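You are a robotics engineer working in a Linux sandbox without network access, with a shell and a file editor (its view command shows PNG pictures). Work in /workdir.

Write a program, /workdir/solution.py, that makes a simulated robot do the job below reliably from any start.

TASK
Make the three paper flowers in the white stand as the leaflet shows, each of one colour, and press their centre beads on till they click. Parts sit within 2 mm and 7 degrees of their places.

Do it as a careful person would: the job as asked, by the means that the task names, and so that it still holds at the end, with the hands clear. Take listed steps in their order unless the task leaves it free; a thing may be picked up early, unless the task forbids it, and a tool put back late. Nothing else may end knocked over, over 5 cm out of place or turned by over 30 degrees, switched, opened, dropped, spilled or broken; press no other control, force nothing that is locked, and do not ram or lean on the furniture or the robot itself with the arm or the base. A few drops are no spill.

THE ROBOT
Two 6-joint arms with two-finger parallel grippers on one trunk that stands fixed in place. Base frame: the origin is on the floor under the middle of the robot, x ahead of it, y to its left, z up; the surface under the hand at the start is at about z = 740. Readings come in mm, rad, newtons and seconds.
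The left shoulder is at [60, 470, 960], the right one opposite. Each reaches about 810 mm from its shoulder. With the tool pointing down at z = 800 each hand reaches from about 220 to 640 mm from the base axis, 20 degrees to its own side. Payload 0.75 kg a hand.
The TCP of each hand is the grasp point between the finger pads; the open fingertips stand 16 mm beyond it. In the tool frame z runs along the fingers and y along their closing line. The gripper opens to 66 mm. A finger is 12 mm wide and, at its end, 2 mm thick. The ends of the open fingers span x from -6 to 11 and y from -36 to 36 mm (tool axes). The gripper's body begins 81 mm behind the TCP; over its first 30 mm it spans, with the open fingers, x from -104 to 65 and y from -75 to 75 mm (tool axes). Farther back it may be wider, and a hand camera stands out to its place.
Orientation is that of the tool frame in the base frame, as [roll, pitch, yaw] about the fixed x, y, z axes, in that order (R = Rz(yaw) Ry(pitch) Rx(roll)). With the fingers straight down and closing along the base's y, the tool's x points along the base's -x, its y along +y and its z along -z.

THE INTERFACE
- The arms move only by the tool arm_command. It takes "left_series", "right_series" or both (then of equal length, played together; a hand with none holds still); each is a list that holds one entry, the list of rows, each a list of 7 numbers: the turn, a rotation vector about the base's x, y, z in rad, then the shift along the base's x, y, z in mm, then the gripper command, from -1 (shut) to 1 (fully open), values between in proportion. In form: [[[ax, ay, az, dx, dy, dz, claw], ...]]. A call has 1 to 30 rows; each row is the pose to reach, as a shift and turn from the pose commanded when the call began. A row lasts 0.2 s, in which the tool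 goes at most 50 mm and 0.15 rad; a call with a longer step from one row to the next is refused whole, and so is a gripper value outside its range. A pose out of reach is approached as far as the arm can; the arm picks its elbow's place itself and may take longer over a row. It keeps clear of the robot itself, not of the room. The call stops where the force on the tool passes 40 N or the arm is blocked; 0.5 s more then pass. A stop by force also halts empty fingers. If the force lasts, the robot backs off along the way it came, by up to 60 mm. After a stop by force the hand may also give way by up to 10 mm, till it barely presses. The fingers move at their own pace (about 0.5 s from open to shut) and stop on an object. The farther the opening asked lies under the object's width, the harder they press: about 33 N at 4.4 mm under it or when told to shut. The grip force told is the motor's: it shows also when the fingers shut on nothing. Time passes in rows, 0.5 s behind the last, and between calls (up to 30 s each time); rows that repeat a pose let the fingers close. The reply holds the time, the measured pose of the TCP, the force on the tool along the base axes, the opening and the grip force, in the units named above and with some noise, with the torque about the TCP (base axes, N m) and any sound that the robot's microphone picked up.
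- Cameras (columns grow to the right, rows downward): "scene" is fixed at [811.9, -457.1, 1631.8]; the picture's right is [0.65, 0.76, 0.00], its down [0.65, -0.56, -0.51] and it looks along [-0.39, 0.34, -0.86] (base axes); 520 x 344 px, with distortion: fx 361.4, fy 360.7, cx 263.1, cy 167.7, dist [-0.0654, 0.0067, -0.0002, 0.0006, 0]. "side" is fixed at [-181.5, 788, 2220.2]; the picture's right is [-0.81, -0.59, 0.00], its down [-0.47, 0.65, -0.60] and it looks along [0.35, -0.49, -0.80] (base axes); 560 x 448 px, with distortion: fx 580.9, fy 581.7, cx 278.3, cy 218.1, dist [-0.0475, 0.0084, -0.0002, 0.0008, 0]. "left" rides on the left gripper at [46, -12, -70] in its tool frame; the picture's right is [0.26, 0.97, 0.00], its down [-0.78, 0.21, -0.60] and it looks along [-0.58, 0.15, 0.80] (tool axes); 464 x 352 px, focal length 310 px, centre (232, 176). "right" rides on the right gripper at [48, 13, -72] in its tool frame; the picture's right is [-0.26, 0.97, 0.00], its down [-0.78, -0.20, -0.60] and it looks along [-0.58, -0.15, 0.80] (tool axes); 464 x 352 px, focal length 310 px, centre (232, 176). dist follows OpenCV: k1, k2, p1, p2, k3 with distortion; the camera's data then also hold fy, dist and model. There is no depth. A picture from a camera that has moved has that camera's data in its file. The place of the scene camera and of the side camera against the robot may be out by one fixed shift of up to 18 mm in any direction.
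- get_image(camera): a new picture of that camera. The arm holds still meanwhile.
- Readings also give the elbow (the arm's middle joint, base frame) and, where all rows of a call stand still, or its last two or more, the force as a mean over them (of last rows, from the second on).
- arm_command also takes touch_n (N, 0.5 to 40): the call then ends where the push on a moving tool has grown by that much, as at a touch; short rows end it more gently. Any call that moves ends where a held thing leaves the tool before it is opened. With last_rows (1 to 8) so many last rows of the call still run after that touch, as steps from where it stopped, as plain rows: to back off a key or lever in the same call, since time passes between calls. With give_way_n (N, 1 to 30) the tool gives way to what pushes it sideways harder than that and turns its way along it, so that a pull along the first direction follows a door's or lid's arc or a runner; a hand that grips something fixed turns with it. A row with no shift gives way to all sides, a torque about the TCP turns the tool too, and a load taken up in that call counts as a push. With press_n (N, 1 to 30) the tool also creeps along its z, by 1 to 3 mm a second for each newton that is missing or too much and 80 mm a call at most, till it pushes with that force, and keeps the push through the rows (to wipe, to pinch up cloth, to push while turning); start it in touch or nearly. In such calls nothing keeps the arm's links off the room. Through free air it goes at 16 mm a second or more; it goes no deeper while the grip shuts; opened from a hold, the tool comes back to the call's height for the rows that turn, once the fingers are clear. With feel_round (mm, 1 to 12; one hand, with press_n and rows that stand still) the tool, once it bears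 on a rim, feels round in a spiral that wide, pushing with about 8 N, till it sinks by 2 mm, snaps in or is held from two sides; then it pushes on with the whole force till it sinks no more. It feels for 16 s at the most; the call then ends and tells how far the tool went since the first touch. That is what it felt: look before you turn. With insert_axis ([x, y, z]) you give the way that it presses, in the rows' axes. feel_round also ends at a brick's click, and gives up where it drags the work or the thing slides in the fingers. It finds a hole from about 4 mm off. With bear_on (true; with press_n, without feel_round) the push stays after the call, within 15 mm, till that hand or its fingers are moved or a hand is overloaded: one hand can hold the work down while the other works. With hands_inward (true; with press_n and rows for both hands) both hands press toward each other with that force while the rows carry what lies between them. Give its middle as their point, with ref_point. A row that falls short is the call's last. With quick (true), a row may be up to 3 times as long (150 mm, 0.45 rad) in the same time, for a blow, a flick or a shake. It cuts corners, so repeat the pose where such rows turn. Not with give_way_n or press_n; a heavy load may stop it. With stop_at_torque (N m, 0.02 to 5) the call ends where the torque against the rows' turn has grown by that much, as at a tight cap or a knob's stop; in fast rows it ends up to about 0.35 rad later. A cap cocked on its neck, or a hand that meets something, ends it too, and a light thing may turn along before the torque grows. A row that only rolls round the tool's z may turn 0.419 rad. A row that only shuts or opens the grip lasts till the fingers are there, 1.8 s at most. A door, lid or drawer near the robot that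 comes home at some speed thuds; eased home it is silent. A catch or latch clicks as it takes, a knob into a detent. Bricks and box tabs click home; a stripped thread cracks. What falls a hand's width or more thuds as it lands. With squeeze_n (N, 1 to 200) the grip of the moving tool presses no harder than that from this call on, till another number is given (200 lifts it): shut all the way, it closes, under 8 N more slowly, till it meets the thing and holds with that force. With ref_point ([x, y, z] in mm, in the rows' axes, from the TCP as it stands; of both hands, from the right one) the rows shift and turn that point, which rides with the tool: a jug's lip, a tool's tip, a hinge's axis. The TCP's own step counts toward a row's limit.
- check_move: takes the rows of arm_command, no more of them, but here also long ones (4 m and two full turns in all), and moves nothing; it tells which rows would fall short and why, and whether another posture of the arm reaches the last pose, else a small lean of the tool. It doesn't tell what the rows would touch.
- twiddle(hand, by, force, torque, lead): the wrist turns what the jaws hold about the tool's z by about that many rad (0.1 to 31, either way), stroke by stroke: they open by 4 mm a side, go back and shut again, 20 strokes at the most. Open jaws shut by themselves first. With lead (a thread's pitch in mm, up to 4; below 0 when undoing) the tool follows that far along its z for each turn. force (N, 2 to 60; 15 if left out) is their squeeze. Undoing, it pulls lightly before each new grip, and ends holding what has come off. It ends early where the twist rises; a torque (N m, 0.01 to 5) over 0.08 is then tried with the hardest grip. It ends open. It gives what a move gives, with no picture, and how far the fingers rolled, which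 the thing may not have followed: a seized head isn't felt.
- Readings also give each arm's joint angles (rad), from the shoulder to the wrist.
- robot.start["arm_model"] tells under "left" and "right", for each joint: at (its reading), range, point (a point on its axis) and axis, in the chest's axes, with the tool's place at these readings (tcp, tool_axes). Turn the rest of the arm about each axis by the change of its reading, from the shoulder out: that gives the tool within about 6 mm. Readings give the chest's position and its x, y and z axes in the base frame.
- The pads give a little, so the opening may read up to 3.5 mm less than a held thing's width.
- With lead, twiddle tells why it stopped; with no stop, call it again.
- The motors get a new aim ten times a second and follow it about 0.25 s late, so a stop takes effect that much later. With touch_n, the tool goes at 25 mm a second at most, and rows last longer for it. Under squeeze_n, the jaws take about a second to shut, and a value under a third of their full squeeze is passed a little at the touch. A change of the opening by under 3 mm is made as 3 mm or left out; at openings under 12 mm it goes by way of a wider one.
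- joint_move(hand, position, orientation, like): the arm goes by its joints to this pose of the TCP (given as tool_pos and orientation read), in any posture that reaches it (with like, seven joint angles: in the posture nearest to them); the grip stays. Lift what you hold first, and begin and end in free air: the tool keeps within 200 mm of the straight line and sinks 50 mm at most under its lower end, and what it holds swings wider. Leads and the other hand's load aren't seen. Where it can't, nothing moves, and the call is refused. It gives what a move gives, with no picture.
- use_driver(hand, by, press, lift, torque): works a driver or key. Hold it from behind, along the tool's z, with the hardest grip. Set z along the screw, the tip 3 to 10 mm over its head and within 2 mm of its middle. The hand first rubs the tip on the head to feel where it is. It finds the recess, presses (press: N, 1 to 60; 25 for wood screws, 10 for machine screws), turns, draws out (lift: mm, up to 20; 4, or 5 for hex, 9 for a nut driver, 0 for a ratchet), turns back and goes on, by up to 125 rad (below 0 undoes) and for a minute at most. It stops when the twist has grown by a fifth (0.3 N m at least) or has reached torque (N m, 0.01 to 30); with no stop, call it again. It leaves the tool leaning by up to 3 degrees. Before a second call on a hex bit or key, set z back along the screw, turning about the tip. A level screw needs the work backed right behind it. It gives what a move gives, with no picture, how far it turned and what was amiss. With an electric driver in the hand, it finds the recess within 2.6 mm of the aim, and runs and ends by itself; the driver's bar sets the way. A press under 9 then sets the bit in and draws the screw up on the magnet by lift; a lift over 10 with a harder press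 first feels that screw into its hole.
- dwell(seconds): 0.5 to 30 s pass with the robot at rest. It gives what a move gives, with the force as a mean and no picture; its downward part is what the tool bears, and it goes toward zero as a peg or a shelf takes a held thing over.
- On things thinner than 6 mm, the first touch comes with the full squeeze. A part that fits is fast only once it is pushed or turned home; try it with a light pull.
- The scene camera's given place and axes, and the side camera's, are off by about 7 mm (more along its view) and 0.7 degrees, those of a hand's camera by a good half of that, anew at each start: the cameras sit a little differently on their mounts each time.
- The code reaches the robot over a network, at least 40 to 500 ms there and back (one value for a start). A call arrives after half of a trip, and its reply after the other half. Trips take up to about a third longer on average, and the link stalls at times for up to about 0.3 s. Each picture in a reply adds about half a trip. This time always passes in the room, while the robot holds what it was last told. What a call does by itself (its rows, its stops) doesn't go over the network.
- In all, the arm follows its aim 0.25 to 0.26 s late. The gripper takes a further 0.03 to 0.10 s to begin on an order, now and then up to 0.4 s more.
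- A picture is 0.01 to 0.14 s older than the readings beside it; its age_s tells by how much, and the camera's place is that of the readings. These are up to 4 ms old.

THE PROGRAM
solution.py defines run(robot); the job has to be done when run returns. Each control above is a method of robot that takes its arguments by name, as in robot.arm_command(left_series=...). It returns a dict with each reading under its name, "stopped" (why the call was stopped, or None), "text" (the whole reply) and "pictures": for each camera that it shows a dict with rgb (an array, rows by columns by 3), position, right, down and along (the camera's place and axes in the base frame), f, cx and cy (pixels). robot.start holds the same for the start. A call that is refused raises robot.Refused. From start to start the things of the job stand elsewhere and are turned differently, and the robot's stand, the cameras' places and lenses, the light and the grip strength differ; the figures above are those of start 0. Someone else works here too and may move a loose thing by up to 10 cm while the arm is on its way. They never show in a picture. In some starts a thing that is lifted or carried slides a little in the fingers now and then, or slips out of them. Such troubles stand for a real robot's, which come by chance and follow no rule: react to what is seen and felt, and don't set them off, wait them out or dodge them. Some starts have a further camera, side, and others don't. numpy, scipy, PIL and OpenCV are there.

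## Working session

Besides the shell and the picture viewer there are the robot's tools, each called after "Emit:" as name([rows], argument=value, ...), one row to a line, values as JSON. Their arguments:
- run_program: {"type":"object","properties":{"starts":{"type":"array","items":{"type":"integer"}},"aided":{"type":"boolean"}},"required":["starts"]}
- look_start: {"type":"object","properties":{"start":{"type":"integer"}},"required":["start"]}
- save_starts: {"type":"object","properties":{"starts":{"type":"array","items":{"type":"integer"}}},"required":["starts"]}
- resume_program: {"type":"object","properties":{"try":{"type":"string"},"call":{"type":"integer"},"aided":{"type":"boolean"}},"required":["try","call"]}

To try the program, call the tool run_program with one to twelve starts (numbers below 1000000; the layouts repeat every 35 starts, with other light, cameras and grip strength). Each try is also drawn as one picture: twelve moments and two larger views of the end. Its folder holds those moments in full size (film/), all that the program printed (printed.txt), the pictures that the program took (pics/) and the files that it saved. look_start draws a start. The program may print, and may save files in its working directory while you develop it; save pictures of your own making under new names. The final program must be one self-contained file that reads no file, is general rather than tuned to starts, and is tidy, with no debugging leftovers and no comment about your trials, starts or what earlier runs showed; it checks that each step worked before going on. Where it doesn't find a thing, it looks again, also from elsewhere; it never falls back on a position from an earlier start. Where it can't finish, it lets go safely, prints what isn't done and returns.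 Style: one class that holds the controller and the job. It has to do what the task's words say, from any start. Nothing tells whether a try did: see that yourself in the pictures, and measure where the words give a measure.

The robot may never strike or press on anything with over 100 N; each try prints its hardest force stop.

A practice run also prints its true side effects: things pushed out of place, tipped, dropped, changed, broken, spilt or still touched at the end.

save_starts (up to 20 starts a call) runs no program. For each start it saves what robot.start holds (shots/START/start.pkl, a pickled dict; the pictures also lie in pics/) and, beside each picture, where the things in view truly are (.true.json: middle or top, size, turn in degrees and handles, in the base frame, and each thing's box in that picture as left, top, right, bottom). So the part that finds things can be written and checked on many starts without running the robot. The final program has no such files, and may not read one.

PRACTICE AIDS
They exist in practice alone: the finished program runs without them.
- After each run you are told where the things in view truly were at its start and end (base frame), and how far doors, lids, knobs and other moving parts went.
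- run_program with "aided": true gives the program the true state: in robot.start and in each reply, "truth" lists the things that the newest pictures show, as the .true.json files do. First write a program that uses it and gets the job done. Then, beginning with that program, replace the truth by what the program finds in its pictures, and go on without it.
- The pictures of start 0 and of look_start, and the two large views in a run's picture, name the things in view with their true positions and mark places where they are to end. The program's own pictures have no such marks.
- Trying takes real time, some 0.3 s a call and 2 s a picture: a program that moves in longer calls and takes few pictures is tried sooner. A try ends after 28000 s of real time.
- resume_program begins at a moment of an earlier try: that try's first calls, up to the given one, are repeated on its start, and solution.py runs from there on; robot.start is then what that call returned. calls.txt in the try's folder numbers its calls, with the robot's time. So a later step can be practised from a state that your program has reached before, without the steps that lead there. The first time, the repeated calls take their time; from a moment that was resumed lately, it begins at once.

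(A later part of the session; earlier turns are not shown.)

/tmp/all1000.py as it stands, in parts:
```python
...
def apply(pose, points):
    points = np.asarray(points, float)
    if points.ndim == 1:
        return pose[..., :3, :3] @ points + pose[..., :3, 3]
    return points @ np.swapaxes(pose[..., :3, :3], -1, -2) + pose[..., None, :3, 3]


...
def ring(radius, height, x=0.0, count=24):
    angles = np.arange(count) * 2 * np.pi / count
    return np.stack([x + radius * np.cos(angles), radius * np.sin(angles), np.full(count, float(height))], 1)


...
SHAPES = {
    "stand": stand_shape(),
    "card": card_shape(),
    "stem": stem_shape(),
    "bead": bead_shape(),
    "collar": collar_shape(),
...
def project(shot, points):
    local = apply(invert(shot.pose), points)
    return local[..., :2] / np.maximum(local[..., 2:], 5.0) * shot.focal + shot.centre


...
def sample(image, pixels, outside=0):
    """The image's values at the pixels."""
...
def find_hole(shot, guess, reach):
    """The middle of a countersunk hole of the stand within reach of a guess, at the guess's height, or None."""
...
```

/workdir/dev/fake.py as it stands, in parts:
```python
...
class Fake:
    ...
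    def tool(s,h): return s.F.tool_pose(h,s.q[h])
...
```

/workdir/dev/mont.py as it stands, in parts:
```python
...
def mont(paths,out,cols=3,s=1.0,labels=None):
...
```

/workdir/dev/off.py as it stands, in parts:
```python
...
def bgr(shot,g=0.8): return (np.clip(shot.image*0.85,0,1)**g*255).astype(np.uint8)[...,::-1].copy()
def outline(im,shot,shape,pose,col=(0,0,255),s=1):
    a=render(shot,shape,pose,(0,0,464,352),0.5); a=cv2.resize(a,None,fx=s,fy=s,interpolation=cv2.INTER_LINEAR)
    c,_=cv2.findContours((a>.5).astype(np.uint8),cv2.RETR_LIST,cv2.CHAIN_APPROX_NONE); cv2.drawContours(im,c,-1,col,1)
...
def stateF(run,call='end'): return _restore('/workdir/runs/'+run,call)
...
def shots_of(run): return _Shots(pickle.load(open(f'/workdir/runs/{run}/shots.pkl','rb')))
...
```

Emit:
run_program(starts=[0,1,3,5,8,14,26,33])

```text
start 0: the program ran to its end; ended at 516 s after 264 calls; force stops 0; side effects: none; picture: runs/025_start0/film.png
truly, at the start (base frame, mm): white flower stand middle [457.0, -30.0, 763.0], turned -87.0 degrees; moss card middle [382.0, -300.0, 757.0], turned -90.0 degrees; flower stem middle [585.0, -385.0, 811.0], turned -90.0 degrees; leaf collar middle [693.0, -280.0, 744.0], turned -164.0 degrees; large petal cup middle [471.0, 254.0, 754.0], turned 89.0 degrees; middle petal cup middle [413.0, 342.0, 754.0], turned -77.0 degrees; small petal cup middle [631.0, 329.0, 754.0], turned 91.0 degrees; flower stem middle [515.0, -385.0, 811.0], turned -90.0 degrees; leaf collar middle [515.0, -300.0, 752.0], turned -90.0 degrees; large petal cup middle [610.0, 73.0, 746.0], turned 174.0 degrees; middle petal cup middle [458.0, 143.0, 754.0], turned -44.0 degrees; small petal cup middle [408.0, 260.0, 754.0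], turned -49.0 degrees; flower stem middle [445.0, -385.0, 811.0], turned -90.0 degrees; leaf collar middle [502.0, -227.0, 752.0], turned 176.0 degrees; large petal cup middle [377.0, 130.0, 751.0], turned 54.0 degrees; middle petal cup middle [584.0, 249.0, 754.0], turned -55.0 degrees
truly, at the end (base frame, mm): white flower stand middle [457.0, -29.0, 763.0], turned -87.0 degrees; moss card middle [456.0, -29.0, 785.0], turned 94.0 degrees; flower stem middle [585.0, -385.0, 811.0], turned -90.0 degrees; leaf collar middle [693.0, -280.0, 744.0], turned -164.0 degrees; large petal cup middle [471.0, 254.0, 754.0], turned 89.0 degrees; middle petal cup middle [413.0, 342.0, 754.0], turned -77.0 degrees; small petal cup middle [631.0, 329.0, 754.0], turned 91.0 degrees; flower stem middle [331.0, -17.0, 746.0], turned 35.0 degrees; leaf collar middle [515.0, -300.0, 752.0], turned -90.0 degrees; large petal cup middle [610.0, 73.0, 746.0], turned 174.0 degrees; middle petal cup middle [458.0, 143.0, 754.0], turned -44.0 degrees; small petal cup middle [408.0, 260.0, 754.0], turned -49.0 degrees; flower stem middle [461.0, -100.0, 811.0], turned -37.0 degrees; leaf collar middle [502.0, -227.0, 752.0], turned 176.0 degrees; large petal cup middle [377.0, 130.0, 751.0], turned 54.0 degrees; middle petal cup middle [584.0, 249.0, 754.0], turned -55.0 degrees
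Trouble: the stem missed its hole.
Trouble: the stem missed its hole.
Trouble: the stem missed its hole.
Trouble: the stem missed its hole.
Trouble: the stem missed its hole.
Trouble: the stem sits badly in the fingers.
calls 264 pics 54 clock 515.9 real s 1274 cpu 55
Not done: the stem of the pink flower.

start 1: the program ran to its end; ended at 278 s after 109 calls; force stops 0; side effects: none; picture: runs/025_start1/film.png
truly, at the start (base frame, mm): white flower stand middle [431.0, 81.0, 763.0], turned -89.0 degrees; moss card middle [332.0, -200.0, 757.0], turned -90.0 degrees; flower stem middle [535.0, -285.0, 811.0], turned -90.0 degrees; leaf collar middle [533.0, -50.0, 744.0], turned -22.0 degrees; large petal cup middle [440.0, 350.0, 754.0], turned -90.0 degrees; middle petal cup middle [351.0, 467.0, 754.0], turned -50.0 degrees; small petal cup middle [729.0, 389.0, 746.0], turned -27.0 degrees; flower stem middle [465.0, -285.0, 811.0], turned -90.0 degrees; leaf collar middle [475.0, -137.0, 752.0], turned -176.0 degrees; large petal cup middle [528.0, 432.0, 754.0], turned -79.0 degrees; middle petal cup middle [475.0, 263.0, 754.0], turned 31.0 degrees; small petal cup middle [352.0, 350.0, 754.0], turned -45.0 degrees; flower stem middle [395.0, -285.0, 811.0], turned -90.0 degrees; leaf collar middle [294.0, -11.0, 744.0], turned 136.0 degrees; large petal cup middle [311.0, 220.0, 753.0], turned 37.0 degrees; middle petal cup middle [528.0, 350.0, 754.0], turned -51.0 degrees
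truly, at the end (base frame, mm): white flower stand middle [431.0, 81.0, 763.0], turned -89.0 degrees; moss card middle [332.0, -200.0, 757.0], turned -90.0 degrees; flower stem middle [535.0, -285.0, 811.0], turned -90.0 degrees; leaf collar middle [533.0, -50.0, 744.0], turned -22.0 degrees; large petal cup middle [440.0, 350.0, 754.0], turned -90.0 degrees; middle petal cup middle [351.0, 467.0, 754.0], turned -50.0 degrees; small petal cup middle [729.0, 389.0, 746.0], turned -27.0 degrees; flower stem middle [465.0, -285.0, 811.0], turned -90.0 degrees; leaf collar middle [475.0, -137.0, 752.0], turned -176.0 degrees; large petal cup middle [528.0, 432.0, 754.0], turned -79.0 degrees; middle petal cup middle [475.0, 263.0, 754.0], turned 31.0 degrees; small petal cup middle [352.0, 350.0, 754.0], turned -45.0 degrees; flower stem middle [395.0, -285.0, 811.0], turned -90.0 degrees; leaf collar middle [294.0, -11.0, 744.0], turned 136.0 degrees; large petal cup middle [311.0, 220.0, 753.0], turned 37.0 degrees; middle petal cup middle [528.0, 350.0, 754.0], turned -51.0 degrees
Trouble: the card isn't where it was.
Trouble: the card isn't where it was.
Trouble: the card isn't where it was.
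Trouble: the card isn't where it was.
Trouble: the card isn't where it was.
Trouble: the card isn't where it was.
calls 109 pics 45 clock 277.6 real s 533 cpu 58
Not done: the card.

start 3: the program ran to its end; ended at 480 s after 285 calls; force stops 0; side effects: fl stem2 is still touched; picture: runs/025_start3/film.png
truly, at the start (base frame, mm): white flower stand middle [483.0, 3.0, 763.0], turned 164.0 degrees; moss card middle [352.0, -304.0, 757.0], turned -90.0 degrees; flower stem middle [554.0, -389.0, 811.0], turned -90.0 degrees; leaf collar middle [588.0, -332.0, 752.0], turned 25.0 degrees; large petal cup middle [490.0, 250.0, 754.0], turned -90.0 degrees; middle petal cup middle [402.0, 332.0, 754.0], turned -73.0 degrees; small petal cup middle [706.0, 290.0, 746.0], turned 87.0 degrees; flower stem middle [484.0, -389.0, 811.0], turned -90.0 degrees; leaf collar middle [369.0, -133.0, 744.0], turned -156.0 degrees; large petal cup middle [629.0, 334.0, 754.0], turned 78.0 degrees; middle petal cup middle [490.0, 168.0, 754.0], turned -62.0 degrees; small petal cup middle [402.0, 250.0, 754.0], turned -45.0 degrees; flower stem middle [414.0, -389.0, 811.0], turned -90.0 degrees; leaf collar middle [477.0, -285.0, 752.0], turned -17.0 degrees; large petal cup middle [402.0, 168.0, 754.0], turned -68.0 degrees; middle petal cup middle [578.0, 250.0, 754.0], turned -51.0 degrees
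truly, at the end (base frame, mm): white flower stand middle [482.0, -1.0, 763.0], turned 165.0 degrees; moss card middle [482.0, 0.0, 785.0], turned -14.0 degrees; flower stem middle [554.0, -389.0, 811.0], turned -90.0 degrees; leaf collar middle [588.0, -332.0, 752.0], turned 25.0 degrees; large petal cup middle [490.0, 250.0, 754.0], turned -90.0 degrees; middle petal cup middle [402.0, 332.0, 754.0], turned -73.0 degrees; small petal cup middle [706.0, 290.0, 746.0], turned 87.0 degrees; flower stem middle [484.0, -389.0, 811.0], turned -90.0 degrees; leaf collar middle [369.0, -133.0, 744.0], turned -156.0 degrees; large petal cup middle [629.0, 334.0, 754.0], turned 78.0 degrees; middle petal cup middle [490.0, 168.0, 754.0], turned -62.0 degrees; small petal cup middle [402.0, 250.0, 754.0], turned -45.0 degrees; flower stem middle [477.0, 11.0, 849.0], turned 86.0 degrees; leaf collar middle [477.0, -285.0, 752.0], turned -17.0 degrees; large petal cup middle [402.0, 168.0, 754.0], turned -68.0 degrees; middle petal cup middle [578.0, 250.0, 754.0], turned -51.0 degrees
Trouble: the stem missed its hole.
Trouble: the stem missed its hole.
Trouble: the stem missed its hole.
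Trouble: the stem missed its hole.
Trouble: the stem missed its hole.
Trouble: the stem missed its hole.
calls 285 pics 82 clock 479.4 real s 1226 cpu 66
Not done: the stem of the pink flower.

start 5: the program ran to its end; ended at 552 s after 255 calls; force stops 0; side effects: none; picture: runs/025_start5/film.png
truly, at the start (base frame, mm): white flower stand middle [483.0, -32.0, 763.0], turned -5.0 degrees; moss card middle [332.0, -300.0, 757.0], turned -90.0 degrees; flower stem middle [535.0, -385.0, 811.0], turned -90.0 degrees; leaf collar middle [584.0, -180.0, 750.0], turned 69.0 degrees; large petal cup middle [440.0, 250.0, 754.0], turned -90.0 degrees; middle petal cup middle [574.0, 350.0, 754.0], turned 54.0 degrees; small petal cup middle [545.0, 75.0, 746.0], turned -175.0 degrees; flower stem middle [465.0, -385.0, 811.0], turned -90.0 degrees; leaf collar middle [465.0, -300.0, 752.0], turned -90.0 degrees; large petal cup middle [735.0, 286.0, 746.0], turned -178.0 degrees; middle petal cup middle [452.0, 142.0, 754.0], turned -63.0 degrees; small petal cup middle [352.0, 250.0, 754.0], turned -45.0 degrees; flower stem middle [395.0, -385.0, 811.0], turned -90.0 degrees; leaf collar middle [461.0, -159.0, 745.0], turned 42.0 degrees; large petal cup middle [317.0, 173.0, 754.0], turned -40.0 degrees; middle petal cup middle [528.0, 250.0, 754.0], turned -51.0 degrees
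truly, at the end (base frame, mm): white flower stand middle [483.0, -32.0, 763.0], turned -5.0 degrees; moss card middle [483.0, -32.0, 785.0], turned -5.0 degrees; flower stem middle [445.0, -140.0, 746.0], turned 65.0 degrees; leaf collar middle [584.0, -180.0, 750.0], turned 69.0 degrees; large petal cup middle [440.0, 250.0, 754.0], turned -90.0 degrees; middle petal cup middle [574.0, 350.0, 754.0], turned 54.0 degrees; small petal cup middle [545.0, 75.0, 746.0], turned -175.0 degrees; flower stem middle [553.0, -39.0, 811.0], turned 96.0 degrees; leaf collar middle [465.0, -300.0, 752.0], turned -90.0 degrees; large petal cup middle [735.0, 286.0, 746.0], turned -178.0 degrees; middle petal cup middle [452.0, 142.0, 754.0], turned -63.0 degrees; small petal cup middle [352.0, 250.0, 754.0], turned -45.0 degrees; flower stem middle [413.0, -25.0, 811.0], turned -22.0 degrees; leaf collar middle [455.0, -166.0, 746.0], turned 54.0 degrees; large petal cup middle [317.0, 173.0, 754.0], turned -40.0 degrees; middle petal cup middle [528.0, 250.0, 754.0], turned -51.0 degrees
Trouble: no grasp is found for a green stem.
Trouble: no grasp is found for a green stem.
Trouble: no grasp is found for a green stem.
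Trouble: no grasp is found for a green stem.
Trouble: no grasp is found for a green stem.
Trouble: no grasp is found for a green stem.
calls 255 pics 82 clock 552.2 real s 1168 cpu 63
Not done: the stem of the yellow flower.

start 8: the program ran to its end; ended at 566 s after 286 calls; force stops 0; side effects: none; picture: runs/025_start8/film.png
truly, at the start (base frame, mm): white flower stand middle [497.0, -19.0, 763.0], turned 70.0 degrees; moss card middle [382.0, -300.0, 757.0], turned -90.0 degrees; flower stem middle [585.0, -385.0, 811.0], turned -90.0 degrees; leaf collar middle [637.0, -299.0, 749.0], turned -20.0 degrees; large petal cup middle [387.0, 171.0, 755.0], turned -103.0 degrees; middle petal cup middle [380.0, 358.0, 754.0], turned -90.0 degrees; small petal cup middle [635.0, 164.0, 751.0], turned -92.0 degrees; flower stem middle [515.0, -385.0, 811.0], turned -90.0 degrees; leaf collar middle [516.0, -257.0, 752.0], turned -105.0 degrees; large petal cup middle [738.0, 305.0, 746.0], turned 156.0 degrees; middle petal cup middle [505.0, 141.0, 754.0], turned -39.0 degrees; small petal cup middle [402.0, 250.0, 754.0], turned -45.0 degrees; flower stem middle [445.0, -385.0, 811.0], turned -90.0 degrees; leaf collar middle [374.0, -135.0, 744.0], turned 25.0 degrees; large petal cup middle [340.0, 66.0, 746.0], turned -151.0 degrees; middle petal cup middle [578.0, 250.0, 754.0], turned -51.0 degrees
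truly, at the end (base frame, mm): white flower stand middle [496.0, -19.0, 763.0], turned 70.0 degrees; moss card middle [496.0, -19.0, 785.0], turned 70.0 degrees; flower stem middle [472.0, -85.0, 811.0], turned -49.0 degrees; leaf collar middle [637.0, -299.0, 749.0], turned -20.0 degrees; large petal cup middle [387.0, 171.0, 755.0], turned -103.0 degrees; middle petal cup middle [380.0, 358.0, 754.0], turned -90.0 degrees; small petal cup middle [635.0, 164.0, 751.0], turned -92.0 degrees; flower stem middle [521.0, 47.0, 811.0], turned -6.0 degrees; leaf collar middle [516.0, -257.0, 752.0], turned -105.0 degrees; large petal cup middle [738.0, 305.0, 746.0], turned 156.0 degrees; middle petal cup middle [505.0, 141.0, 754.0], turned -39.0 degrees; small petal cup middle [402.0, 250.0, 754.0], turned -45.0 degrees; flower stem middle [430.0, 5.0, 772.0], turned -171.0 degrees; leaf collar middle [374.0, -135.0, 744.0], turned 25.0 degrees; large petal cup middle [340.0, 66.0, 746.0], turned -151.0 degrees; middle petal cup middle [578.0, 250.0, 754.0], turned -51.0 degrees
Trouble: the stem isn't where it was.
Trouble: the fingers missed the stem.
Trouble: the stem isn't where it was.
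Trouble: the stem isn't where it was.
Trouble: no grasp is found for a green stem.
Trouble: no grasp is found for a green stem.
calls 286 pics 72 clock 565.8 real s 1152 cpu 64
Not done: the stem of the yellow flower.

start 14: the program ran to its end; ended at 1010 s after 526 calls; force stops 0; side effects: none; picture: runs/025_start14/film.png
truly, at the start (base frame, mm): white flower stand middle [466.0, 80.0, 763.0], turned -24.0 degrees; moss card middle [332.0, -200.0, 757.0], turned -90.0 degrees; flower stem middle [535.0, -285.0, 811.0], turned -90.0 degrees; leaf collar middle [698.0, -226.0, 744.0], turned 96.0 degrees; large petal cup middle [441.0, 371.0, 755.0], turned -95.0 degrees; middle petal cup middle [308.0, 427.0, 754.0], turned -17.0 degrees; small petal cup middle [525.0, 243.0, 754.0], turned 27.0 degrees; flower stem middle [465.0, -285.0, 811.0], turned -90.0 degrees; leaf collar middle [459.0, -40.0, 744.0], turned 170.0 degrees; large petal cup middle [528.0, 432.0, 754.0], turned -79.0 degrees; middle petal cup middle [391.0, 276.0, 754.0], turned 38.0 degrees; small petal cup middle [352.0, 350.0, 754.0], turned -45.0 degrees; flower stem middle [395.0, -285.0, 811.0], turned -90.0 degrees; leaf collar middle [483.0, -166.0, 752.0], turned -31.0 degrees; large petal cup middle [311.0, 254.0, 754.0], turned 153.0 degrees; middle petal cup middle [528.0, 350.0, 754.0], turned -51.0 degrees
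truly, at the end (base frame, mm): white flower stand middle [466.0, 80.0, 763.0], turned -24.0 degrees; moss card middle [467.0, 80.0, 785.0], turned -24.0 degrees; flower stem middle [473.0, 65.0, 839.0], turned 111.0 degrees; leaf collar middle [698.0, -226.0, 744.0], turned 96.0 degrees; large petal cup middle [441.0, 371.0, 755.0], turned -95.0 degrees; middle petal cup middle [308.0, 427.0, 754.0], turned -17.0 degrees; small petal cup middle [525.0, 243.0, 754.0], turned 27.0 degrees; flower stem middle [530.0, 52.0, 811.0], turned 5.0 degrees; leaf collar middle [459.0, -40.0, 744.0], turned 170.0 degrees; large petal cup middle [528.0, 432.0, 754.0], turned -79.0 degrees; middle petal cup middle [391.0, 276.0, 754.0], turned 38.0 degrees; small petal cup middle [352.0, 350.0, 754.0], turned -45.0 degrees; flower stem middle [402.0, 109.0, 811.0], turned 14.0 degrees; leaf collar middle [482.0, -167.0, 752.0], turned -31.0 degrees; large petal cup middle [311.0, 254.0, 754.0], turned 153.0 degrees; middle petal cup middle [528.0, 350.0, 754.0], turned -51.0 degrees
Trouble: a green stem isn't seen.
Trouble: a green stem isn't seen.
Trouble: a green stem isn't seen.
Trouble: a green stem isn't seen.
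Trouble: a green stem isn't seen.
Trouble: a green stem isn't seen.
calls 526 pics 194 clock 1010.0 real s 1928 cpu 53
Not done: the stem of the yellow flower.

start 26: the program ran to its end; ended at 514 s after 319 calls; force stops 0; side effects: fl stem1 is still touched; fl stem1 does not stay where it was left; picture: runs/025_start26/film.png
truly, at the start (base frame, mm): white flower stand middle [422.0, 105.0, 763.0], turned -177.0 degrees; moss card middle [374.0, -203.0, 757.0], turned -89.0 degrees; flower stem middle [578.0, -286.0, 811.0], turned -89.0 degrees; leaf collar middle [606.0, -201.0, 752.0], turned 112.0 degrees; large petal cup middle [493.0, 353.0, 754.0], turned -93.0 degrees; middle petal cup middle [387.0, 466.0, 754.0], turned -100.0 degrees; small petal cup middle [626.0, 247.0, 754.0], turned 173.0 degrees; flower stem middle [508.0, -287.0, 811.0], turned -89.0 degrees; leaf collar middle [507.0, -202.0, 752.0], turned -89.0 degrees; large petal cup middle [599.0, 172.0, 746.0], turned -158.0 degrees; middle petal cup middle [528.0, 280.0, 754.0], turned -84.0 degrees; small petal cup middle [406.0, 358.0, 754.0], turned -48.0 degrees; flower stem middle [438.0, -288.0, 811.0], turned -89.0 degrees; leaf collar middle [437.0, -203.0, 752.0], turned -89.0 degrees; large petal cup middle [369.0, 228.0, 752.0], turned 19.0 degrees; middle petal cup middle [581.0, 349.0, 754.0], turned -54.0 degrees
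truly, at the end (base frame, mm): white flower stand middle [422.0, 105.0, 763.0], turned -177.0 degrees; moss card middle [421.0, 104.0, 785.0], turned 3.0 degrees; flower stem middle [576.0, -288.0, 811.0], turned -90.0 degrees; leaf collar middle [605.0, -203.0, 752.0], turned 112.0 degrees; large petal cup middle [493.0, 353.0, 754.0], turned -93.0 degrees; middle petal cup middle [387.0, 466.0, 754.0], turned -100.0 degrees; small petal cup middle [626.0, 247.0, 754.0], turned 173.0 degrees; flower stem middle [342.0, 92.0, 844.0], turned -31.0 degrees; leaf collar middle [506.0, -203.0, 752.0], turned -90.0 degrees; large petal cup middle [599.0, 172.0, 746.0], turned -158.0 degrees; middle petal cup middle [528.0, 280.0, 754.0], turned -84.0 degrees; small petal cup middle [406.0, 358.0, 754.0], turned -48.0 degrees; flower stem middle [468.0, 136.0, 791.0], turned 51.0 degrees; leaf collar middle [436.0, -203.0, 752.0], turned -90.0 degrees; large petal cup middle [369.0, 228.0, 752.0], turned 19.0 degrees; middle petal cup middle [581.0, 349.0, 754.0], turned -54.0 degrees
Trouble: the stem missed its hole.
Trouble: the stem missed its hole.
Trouble: the stem missed its hole.
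Trouble: the stem missed its hole.
Trouble: the stem missed its hole.
Trouble: the stem missed its hole.
calls 319 pics 62 clock 513.9 real s 1189 cpu 52
Not done: the stem of the pink flower.

start 33: the program ran to its end; ended at 600 s after 315 calls; force stops 0; side effects: none; picture: runs/025_start33/film.png
truly, at the start (base frame, mm): white flower stand middle [470.0, 105.0, 763.0], turned -39.0 degrees; moss card middle [332.0, -200.0, 757.0], turned -90.0 degrees; flower stem middle [535.0, -285.0, 811.0], turned -90.0 degrees; leaf collar middle [516.0, -31.0, 744.0], turned 88.0 degrees; large petal cup middle [440.0, 350.0, 754.0], turned -90.0 degrees; middle petal cup middle [339.0, 460.0, 754.0], turned -116.0 degrees; small petal cup middle [677.0, 346.0, 746.0], turned -84.0 degrees; flower stem middle [465.0, -285.0, 811.0], turned -90.0 degrees; leaf collar middle [465.0, -200.0, 752.0], turned -90.0 degrees; large petal cup middle [528.0, 432.0, 754.0], turned -79.0 degrees; middle petal cup middle [425.0, 276.0, 755.0], turned 18.0 degrees; small petal cup middle [352.0, 350.0, 754.0], turned -45.0 degrees; flower stem middle [395.0, -285.0, 811.0], turned -90.0 degrees; leaf collar middle [406.0, -119.0, 752.0], turned 60.0 degrees; large petal cup middle [303.0, 202.0, 747.0], turned -24.0 degrees; middle petal cup middle [528.0, 350.0, 754.0], turned -51.0 degrees
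truly, at the end (base frame, mm): white flower stand middle [521.0, 123.0, 763.0], turned -36.0 degrees; moss card middle [522.0, 122.0, 785.0], turned 144.0 degrees; flower stem middle [578.0, 81.0, 811.0], turned -156.0 degrees; leaf collar middle [517.0, -31.0, 744.0], turned 90.0 degrees; large petal cup middle [440.0, 350.0, 754.0], turned -90.0 degrees; middle petal cup middle [339.0, 460.0, 754.0], turned -116.0 degrees; small petal cup middle [677.0, 346.0, 746.0], turned -84.0 degrees; flower stem middle [540.0, 17.0, 770.0], turned -42.0 degrees; leaf collar middle [465.0, -200.0, 752.0], turned -90.0 degrees; large petal cup middle [528.0, 432.0, 754.0], turned -79.0 degrees; middle petal cup middle [425.0, 276.0, 755.0], turned 18.0 degrees; small petal cup middle [352.0, 350.0, 754.0], turned -45.0 degrees; flower stem middle [465.0, 164.0, 811.0], turned 23.0 degrees; leaf collar middle [406.0, -119.0, 752.0], turned 60.0 degrees; large petal cup middle [303.0, 202.0, 747.0], turned -24.0 degrees; middle petal cup middle [528.0, 350.0, 754.0], turned -51.0 degrees
Trouble: the stem isn't where it was.
Trouble: the fingers missed the stem.
Trouble: the stem isn't where it was.
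Trouble: the stem isn't where it was.
Trouble: no grasp is found for a green stem.
Trouble: the stem isn't where it was.
calls 315 pics 81 clock 599.9 real s 1328 cpu 69
Not done: the stem of the yellow flower.
```

```bash
cd /workdir; cut -c1-200 runs/025_start0/trace.txt | grep -v '^loose' | head -150
```

```text
card fits [0.013, 0.115, 0.208, 0.326]
== call 45 t 78 card None
plan card right cost 1.9 take 0.3 grasp 4 direct
   pic 20 call 47 right pick
check card [376.5, -303.8, 756.0] tilt 0.0 az -67 yaw 90.0 -> [375.8, -302.7, 756.0] tilt 0.0 az 0 yaw 90.0 0.039
shut card right 53.7 miss [-0.7 -0.1 -0.8] [375.8, -294.8, 768.1] tilt 30.0 az -90 yaw -90.0
   pic 21 call 53 right pick
load card moved [-0.3 -0.6 -0. ] turn [-0.   0.   0.1] miss 0.043 shown 0.61 53.7
== call 53 t 121 card None
travel right 880 5.4 535
   pic 22 call 56 right peek
load card moved [ 0.  -0.5 -0. ] turn [ 0. -0.  0.] miss 0.003 shown 0.59 53.7
hole score 1.67
sight [ 0.1 -1.   0. ]
   pic 23 call 58 right peek
load card moved [ 0.   0.1 -0. ] turn [ 0. -0.  0.] miss 0.003 shown 0.59 53.7
hole score 1.66
sight [-2.3 -1.2  0. ]
   pic 24 call 60 right lay_card
load card moved [-0.  -0.3 -0. ] turn [ 0. -0. -0.] miss 0.004 shown 0.59 53.7
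lowered 0 [-0.   0.5  0.5]
   pic 25 call 69 right lay_card
   pic 26 call 71 right lay_card
card seat [0.4, -0.1, 3.8] tilt 1.3 az 105 yaw -0.0 0.005978934
== call 71 t 152 stem pink
plan stem right cost 0.6 take 0.2 grasp 0 direct
travel right 930 2.4 518
   pic 27 call 74 right pick
pin score 0.63
shut stem right 6.9 miss [-0.2  0.6  0.3] [438.9, -382.5, 826.3] tilt 55.0 az -90 yaw -90.0
   pic 28 call 79 right pick
load stem moved [-0.9 -0.2 -0. ] turn [ 0. -0.  0.] miss 0.159 shown 0.60 7.0
== call 79 t 171 stem pink
travel right 930 2.0 456
   pic 29 call 81 right peek
load stem moved [0.  0.1 0. ] turn [0. 0. 0.] miss 0.303 shown 0.40 7.0
hole score 0.66
sight [3.  3.1 0. ]
lowered -14.0 [ 5.8  3.2 15.1]
   pic 30 call 94 right went_in
load stem moved [5.4 2.1 0. ] turn [0. 0. 0.] miss 0.478 shown 0.23 6.9
Trouble: the stem missed its hole.
== call 96 t 207 stem pink
   pic 31 call 98 right peek
load stem moved [-1.6  2.   3.1] turn [ 0.6  2.3 -0. ] miss 0.271 shown 0.35 6.9
hole score 1.03
sight [1.5 3.5 0. ]
lowered -14.0 [ 5.3  2.7 13.3]
   pic 32 call 112 right went_in
load stem moved [ 2.5  1.2 -0. ] turn [-0.  0.  0.] miss 0.376 shown 0.50 6.9
Trouble: the stem missed its hole.
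== call 114 t 238 stem pink
put down [456.5, -102.9, 748.0] tilt 0.0 az 0 yaw 94.6 [450.1, -100.1, 823.8] tilt 57.3 az -26 yaw -24.2 5.9
   pic 33 call 116 right peek
load stem moved [0.1 0.1 0. ] turn [0. 0. 0.] miss 0.267 shown 0.77 6.9
hole score 1.02
sight [-1.3  0.3  0. ]
lowered -14.0 [ 6.7  1.9 11. ]
   pic 34 call 129 right went_in
load stem moved [-7.1  4.3  5.2] turn [2.  5.8 0.1] miss 0.228 shown 0.35 6.9
Trouble: the stem missed its hole.
== call 131 t 269 stem pink
put down [456.5, -102.9, 748.0] tilt 0.0 az 0 yaw 94.6 [450.5, -100.4, 818.1] tilt 63.4 az -41 yaw -40.2 6.0
   pic 35 call 133 right peek
load stem moved [-1.3 -1.7  0. ] turn [0. 0. 0.] miss 0.132 shown 0.84 6.8
hole score 0.72
sight [-1.4 -0.9  0. ]
lowered -14.0 [-1.  -0.5 -1.6]
   pic 36 call 143 right went_in
load stem moved [-0.7 -0.2  0. ] turn [-0. -0. -0.] miss 0.114 shown 0.60 7.0
   pic 37 call 146 right plant
pin score 0.6
planted [-1.8 -1.4  0. ]
== call 146 t 293 stem pink
plan stem right cost 0.6 take 0.2 grasp 0 direct
travel right 930 1.9 260
   pic 38 call 148 right pick
pin score 0.73
shut stem right 6.7 miss [ 0.9  0.2 -0.1] [507.4, -383.2, 826.3] tilt 55.0 az -75 yaw -75.0
   pic 39 call 154 right pick
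load stem moved [-1.   0.6 -0. ] turn [ 0. -0.  0.] miss 0.188 shown 0.63 6.7
== call 154 t 308 stem pink
travel right 930 4.1 395
   pic 40 call 156 right peek
load stem moved [0.7 0.1 0. ] turn [0. 0. 0.] miss 0.339 shown 0.41 6.7
hole score 0.94
sight [1.1 0.3 0. ]
lowered -14.0 [ 6.6  3.6 13.9]
   pic 41 call 166 right went_in
load stem moved [ 3.7  2.6 -0. ] turn [ 0.  0. -0.] miss 0.512 shown 0.33 6.7
Trouble: the stem missed its hole.
== call 168 t 335 stem pink
   pic 42 call 170 right peek
load stem moved [ 2.3  1.1 -0. ] turn [0. 0. 0.] miss 0.342 shown 0.40 6.7
hole score 0.84
sight [2.3 2.7 0. ]
lowered -14.0 [ 9.8  2.7 15.7]
   pic 43 call 184 right went_in
load stem moved [-4.2  4.5 -1. ] turn [2.1 5.2 0.2] miss 0.287 shown 0.39 6.7
Trouble: the stem missed its hole.
== call 186 t 374 stem pink
put down [450.9, -33.1, 766.0] tilt 0.0 az 0 yaw 94.6 [441.1, -32.7, 844.3] tilt 60.0 az -12 yaw -6.1 6.0
   pic 44 call 188 right peek
load stem moved [-0.5 -0.5  0. ] turn [-0. -0.  0.] miss 0.141 shown 0.72 6.7
hole score 0.57
sight [0.3 0.1 0. ]
lowered -14.0 [ 6.5  3.  14.3]
   pic 45 call 202 right went_in
load stem moved [2.  0.3 0. ] turn [ 0.  0. -0.] miss 0.128 shown 0.51 6.8
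Trouble: the stem missed its hole.
== call 204 t 403 stem pink
put down [450.9, -33.1, 766.0] tilt 0.0 az 0 yaw 94.6 [439.5, -32.5, 844.4] tilt 60.0 az -12 yaw -6.1 6.0
   pic 46 call 206 right peek
load stem moved [-16.7  -0.7   2.5] turn [-0.1  9.5 -0.1] miss 0.015 shown 0.60 6.7
hole score 0.85
sight [0.2 0.9 0. ]
   pic 47 call 208 right peek
load stem moved [-12.4  -0.2   1.9] turn [-0.2  6.6 -0. ] miss 0.240 shown 0.61 6.7
hole score 0.78
sight [ 0.  -0.5  0. ]
lowered -14.0 [ 6.2  4.4 16.8]
   pic 48 call 219 right went_in
load stem moved [2.2 0.7 0. ] turn [-0. -0. -0.] miss 0.426 shown 0.60 7.0
Trouble: the stem missed its hole.
== call 221 t 432 stem pink
put down [450.9, -33.1, 766.0] tilt 0.0 az 0 yaw 94.6 [447.9, -32.0, 840.4] tilt 75.8 az -11 yaw -13.8 6.3
   pic 49 call 223 right peek
load stem moved [-12.2   0.3   3.5] turn [ 0.2  6.6 -0. ] miss 0.169 shown 0.57 6.6
hole score 0.75
sight [2.9 1.5 0. ]
lowered -14.0 [ 6.4  2.9 16.6]
   pic 50 call 234 right went_in
load stem moved [ 7.1  0.1 -0. ] turn [-0. -0. -0.] miss 0.348 shown 0.54 6.9
Trouble: the stem missed its hole.
== call 236 t 456 stem pink
put down [450.9, -33.1, 766.0] tilt 0.0 az 0 yaw 94.6 [452.0, -32.0, 837.6] tilt 82.3 az -10 yaw -23.6 7.1
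   pic 51 call 238 right peek
load stem moved [ 3.7 -0.   0. ] turn [ 0. -0. -0.] miss 0.230 shown 0.60 6.6
hole score 0.85
sight [ 0.2 -0.4  0. ]
lowered -14.0 [ 6.1  2.  15.8]
   pic 52 call 249 right went_in
load stem moved [5.9 0.1 3.3] turn [ 0.2 -4.9 -0. ] miss 0.252 shown 0.61 7.0
Trouble: the stem missed its hole.
put down [450.9, -33.1, 766.0] tilt 0.0 az 0 yaw 94.6 [448.0, -31.8, 835.0] tilt 77.5 az -11 yaw -13.6 6.4
   pic 53 call 253 right peek
load stem moved [-18.    2.8   1.6] turn [ 2.1 12.6 -0.1] miss 0.125 shown 0.56 6.7
hole score 0.8
sight [ 0.5 -0.2  0. ]
Trouble: the stem sits badly in the fingers.
```

```bash
cd /workdir; cat dev/off.py dev/show.py; python3 dev/show.py 025_start0 "27 28 29 30 31 32 33 34 35 36 37 40" 4 1
```

```text
import sys,glob,pickle,time,json,os
os.environ['OMP_NUM_THREADS']='1'; os.environ['OPENBLAS_NUM_THREADS']='1'
_f='/tmp/all%d.py'%os.getuid(); _s=''.join(open(f).read() for f in sorted(glob.glob('/workdir/src/[a-y]*.py'))+['/workdir/dev/rec.py']); open(_f,'w').write(_s); exec(compile(_s,_f,'exec'))
sys.path.insert(0,'/workdir/dev'); from mont import mont; from plot import plot; from lay import layout
np.set_printoptions(precision=2,suppress=True,linewidth=220); cv2.setNumThreads(1)
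def bgr(shot,g=0.8): return (np.clip(shot.image*0.85,0,1)**g*255).astype(np.uint8)[...,::-1].copy()
def outline(im,shot,shape,pose,col=(0,0,255),s=1):
    a=render(shot,shape,pose,(0,0,464,352),0.5); a=cv2.resize(a,None,fx=s,fy=s,interpolation=cv2.INTER_LINEAR)
    c,_=cv2.findContours((a>.5).astype(np.uint8),cv2.RETR_LIST,cv2.CHAIN_APPROX_NONE); cv2.drawContours(im,c,-1,col,1)
def loadF(st,path=None):
    F=Florist.__new__(Florist); F.__dict__=pickle.load(open(path or f'/tmp/F{st}.pkl','rb')); return F
def stateF(run,call='end'): return _restore('/workdir/runs/'+run,call)
class _Shots:
    def __init__(s,S): s.S=S
    def __len__(s): return len(s.S)
    def __getitem__(s,i):
        x=Record(**vars(s.S[i])); x.masks={}
        if x.image.ndim<3: x.image=(cv2.imdecode(x.image,1)/x.white).astype(np.float32); x.clear=np.unpackbits(x.clear).reshape(352,464)>0
        else: x.image=x.image.astype(np.float32)
        return x
def shots_of(run): return _Shots(pickle.load(open(f'/workdir/runs/{run}/shots.pkl','rb')))
def log_of(run): return pickle.load(open(f'/workdir/runs/{run}/log.pkl','rb'))
def rectify(s,T,xr,yr,k=8,gamma=0.8):
    xs=np.arange(*xr,1/k); ys=np.arange(*yr,1/k); P=np.dstack([*np.meshgrid(xs,ys),np.zeros((len(ys),len(xs)))])
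    px=project(s,apply(T,P)).astype(np.float32); return cv2.remap(bgr(s,gamma),px[...,0],px[...,1],cv2.INTER_CUBIC)
def newF(st):
    """the state after the survey of one of the recorded starts, in the present form"""
    G=loadF(st,f'/workdir/states/G{st}.pkl'); F=Florist(Record(start=pickle.load(open(f'/workdir/shots/{st}/start.pkl','rb'))))
    F.overview=G.overview
    for h,a in F.arms.items():
        for k in ('mount','white','aim','grip','synced','parked','errors','model','joints','opening'): setattr(a,k,getattr(G.arms[h],k))
        a.shot=[s for s in F.overview if s.side==h][-1]
    F.reply=G.reply; F.rounds=1; F.find_furniture(); F.stand.pose=G.stand.pose; F.stand.sure=True
    if F.stand.pose[1,0]<0: F.stand.pose=F.stand.pose@frame(axes=rotation(2,np.pi))
    F.spot_parts(F.parts,F.overview); F.robot=None
    return F
exec(open('/workdir/dev/off.py').read())
S=shots_of(sys.argv[1]); idx=eval(sys.argv[2]) if len(sys.argv)>2 else range(len(S)); cols=int(sys.argv[3]) if len(sys.argv)>3 else 4; sc=float(sys.argv[4]) if len(sys.argv)>4 else 1
idx=[i for i in idx if i<len(S)]
mont([bgr(S[i]) for i in idx],'view/a.png',cols,sc,['%d:%d'%(i,S[i].call) for i in idx])Traceback (most recent call last):
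  File "/workdir/dev/show.py", line 2, in <module>
    S=shots_of(sys.argv[1]); idx=eval(sys.argv[2]) if len(sys.argv)>2 else range(len(S)); cols=int(sys.argv[3]) if len(sys.argv)>3 else 4; sc=float(sys.argv[4]) if len(sys.argv)>4 else 1
                                 ~~~~^^^^^^^^^^^^^
  File "<string>", line 1
    27 28 29 30 31 32 33 34 35 36 37 40
       ^^
SyntaxError: invalid syntax
```

View /workdir/view/a.png

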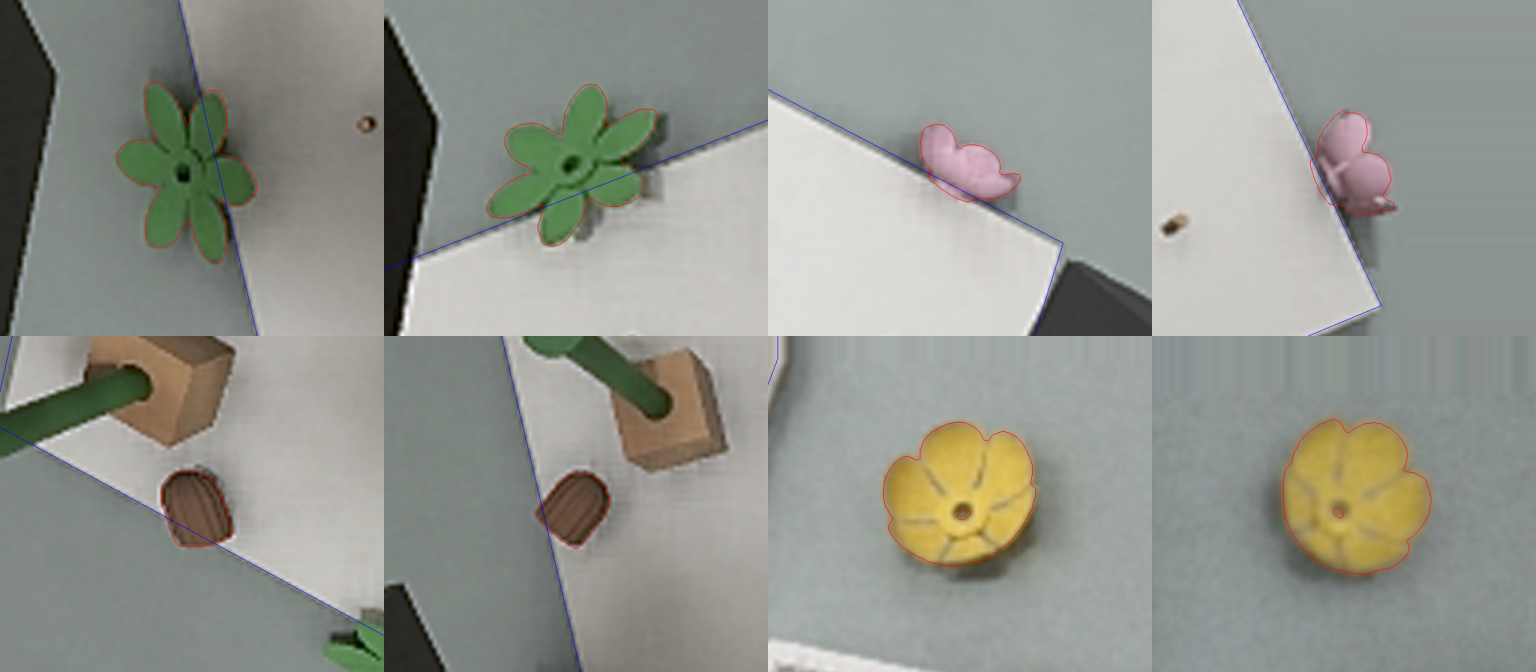

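```bash
cd /workdir; cat > dev/show.py <<'E'
exec(open('/workdir/dev/off.py').read())
S=shots_of(sys.argv[1]); idx=[int(a) for a in sys.argv[2].replace(',',' ').split()] if len(sys.argv)>2 else range(len(S)); cols=int(sys.argv[3]) if len(sys.argv)>3 else 4; sc=float(sys.argv[4]) if len(sys.argv)>4 else 1
idx=[i for i in idx if i<len(S)]; out=[]
for i in idx:
    s=S[i]; im=bgr(s)
    if len(sys.argv)>5 and s.held: outline(im,s,SHAPES[s.held[0]],s.tool@s.held[2])
    out.append(im)
mont(out,'view/a.png',cols,sc,['%d:%d'%(i,S[i].call) for i in idx])
E
python3 dev/show.py 025_start0 "27 28 29 30 31 32 33 34 35 36 37 40" 4 1 o
```

```text
(no output)
```

View /workdir/view/a.png

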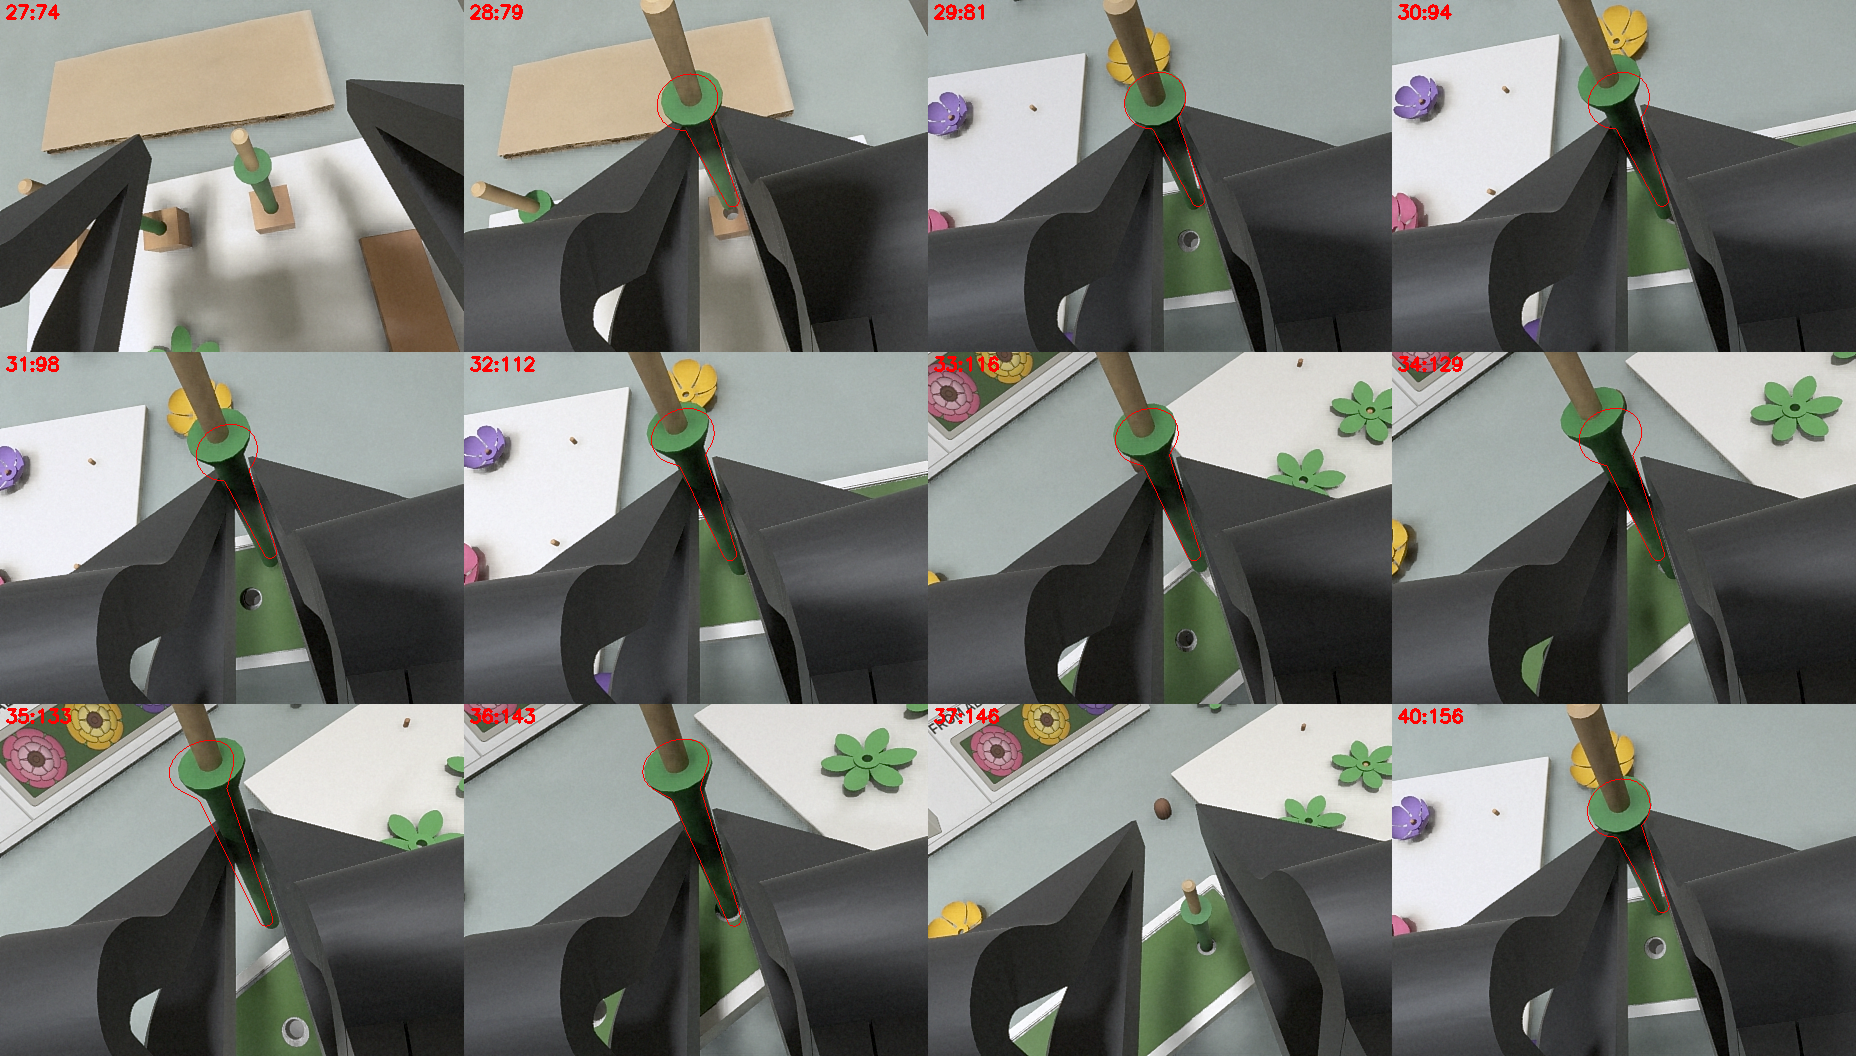

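```bash
cd /workdir; cat > dev/z1.py <<'E'
exec(open('/workdir/dev/off.py').read())
run=sys.argv[1]; S=shots_of(run); idx=[int(a) for a in sys.argv[2].split()]; out=[]; K=4
F=stateF(run,int(sys.argv[3])) if len(sys.argv)>3 else stateF(run)
for i in idx:
    s=S[i]; x0,y0,x1,y1=215,150,315,290
    im=cv2.resize(bgr(s,0.55),None,fx=K,fy=K,interpolation=cv2.INTER_CUBIC)
    if s.held:
        P=s.tool@s.held[2]
        for p in project(s,apply(P,ring(3.3,0,count=16))): cv2.circle(im,tuple(np.int32((p+.5)*K)),1,(0,0,255),-1)
    for x in (-70,0,70):
        g=apply(F.stand.pose,[x,0,-3])
        if sample(s.clear,project(s,g[None]))[0]:
            h=find_hole(s,g,5)
            for p in project(s,g+ring(4.1,0,count=16)): cv2.circle(im,tuple(np.int32((p+.5)*K)),1,(255,0,0),-1)
            if h is not None:
                for p in project(s,h+ring(4.1,-.9,count=16)): cv2.circle(im,tuple(np.int32((p+.5)*K)),1,(0,255,255),-1)
    out.append(im[y0*K:y1*K,x0*K:x1*K])
mont(out,'view/a.png',4,1,['%d:%d'%(i,S[i].call) for i in idx])
E
python3 dev/z1.py 025_start0 "28 29 30 31 33 35 36 40"
```

```text
hole score 0.66
hole score 1.03
hole score 1.02
hole score 0.72
hole score 0.57
hole score 0.94
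```

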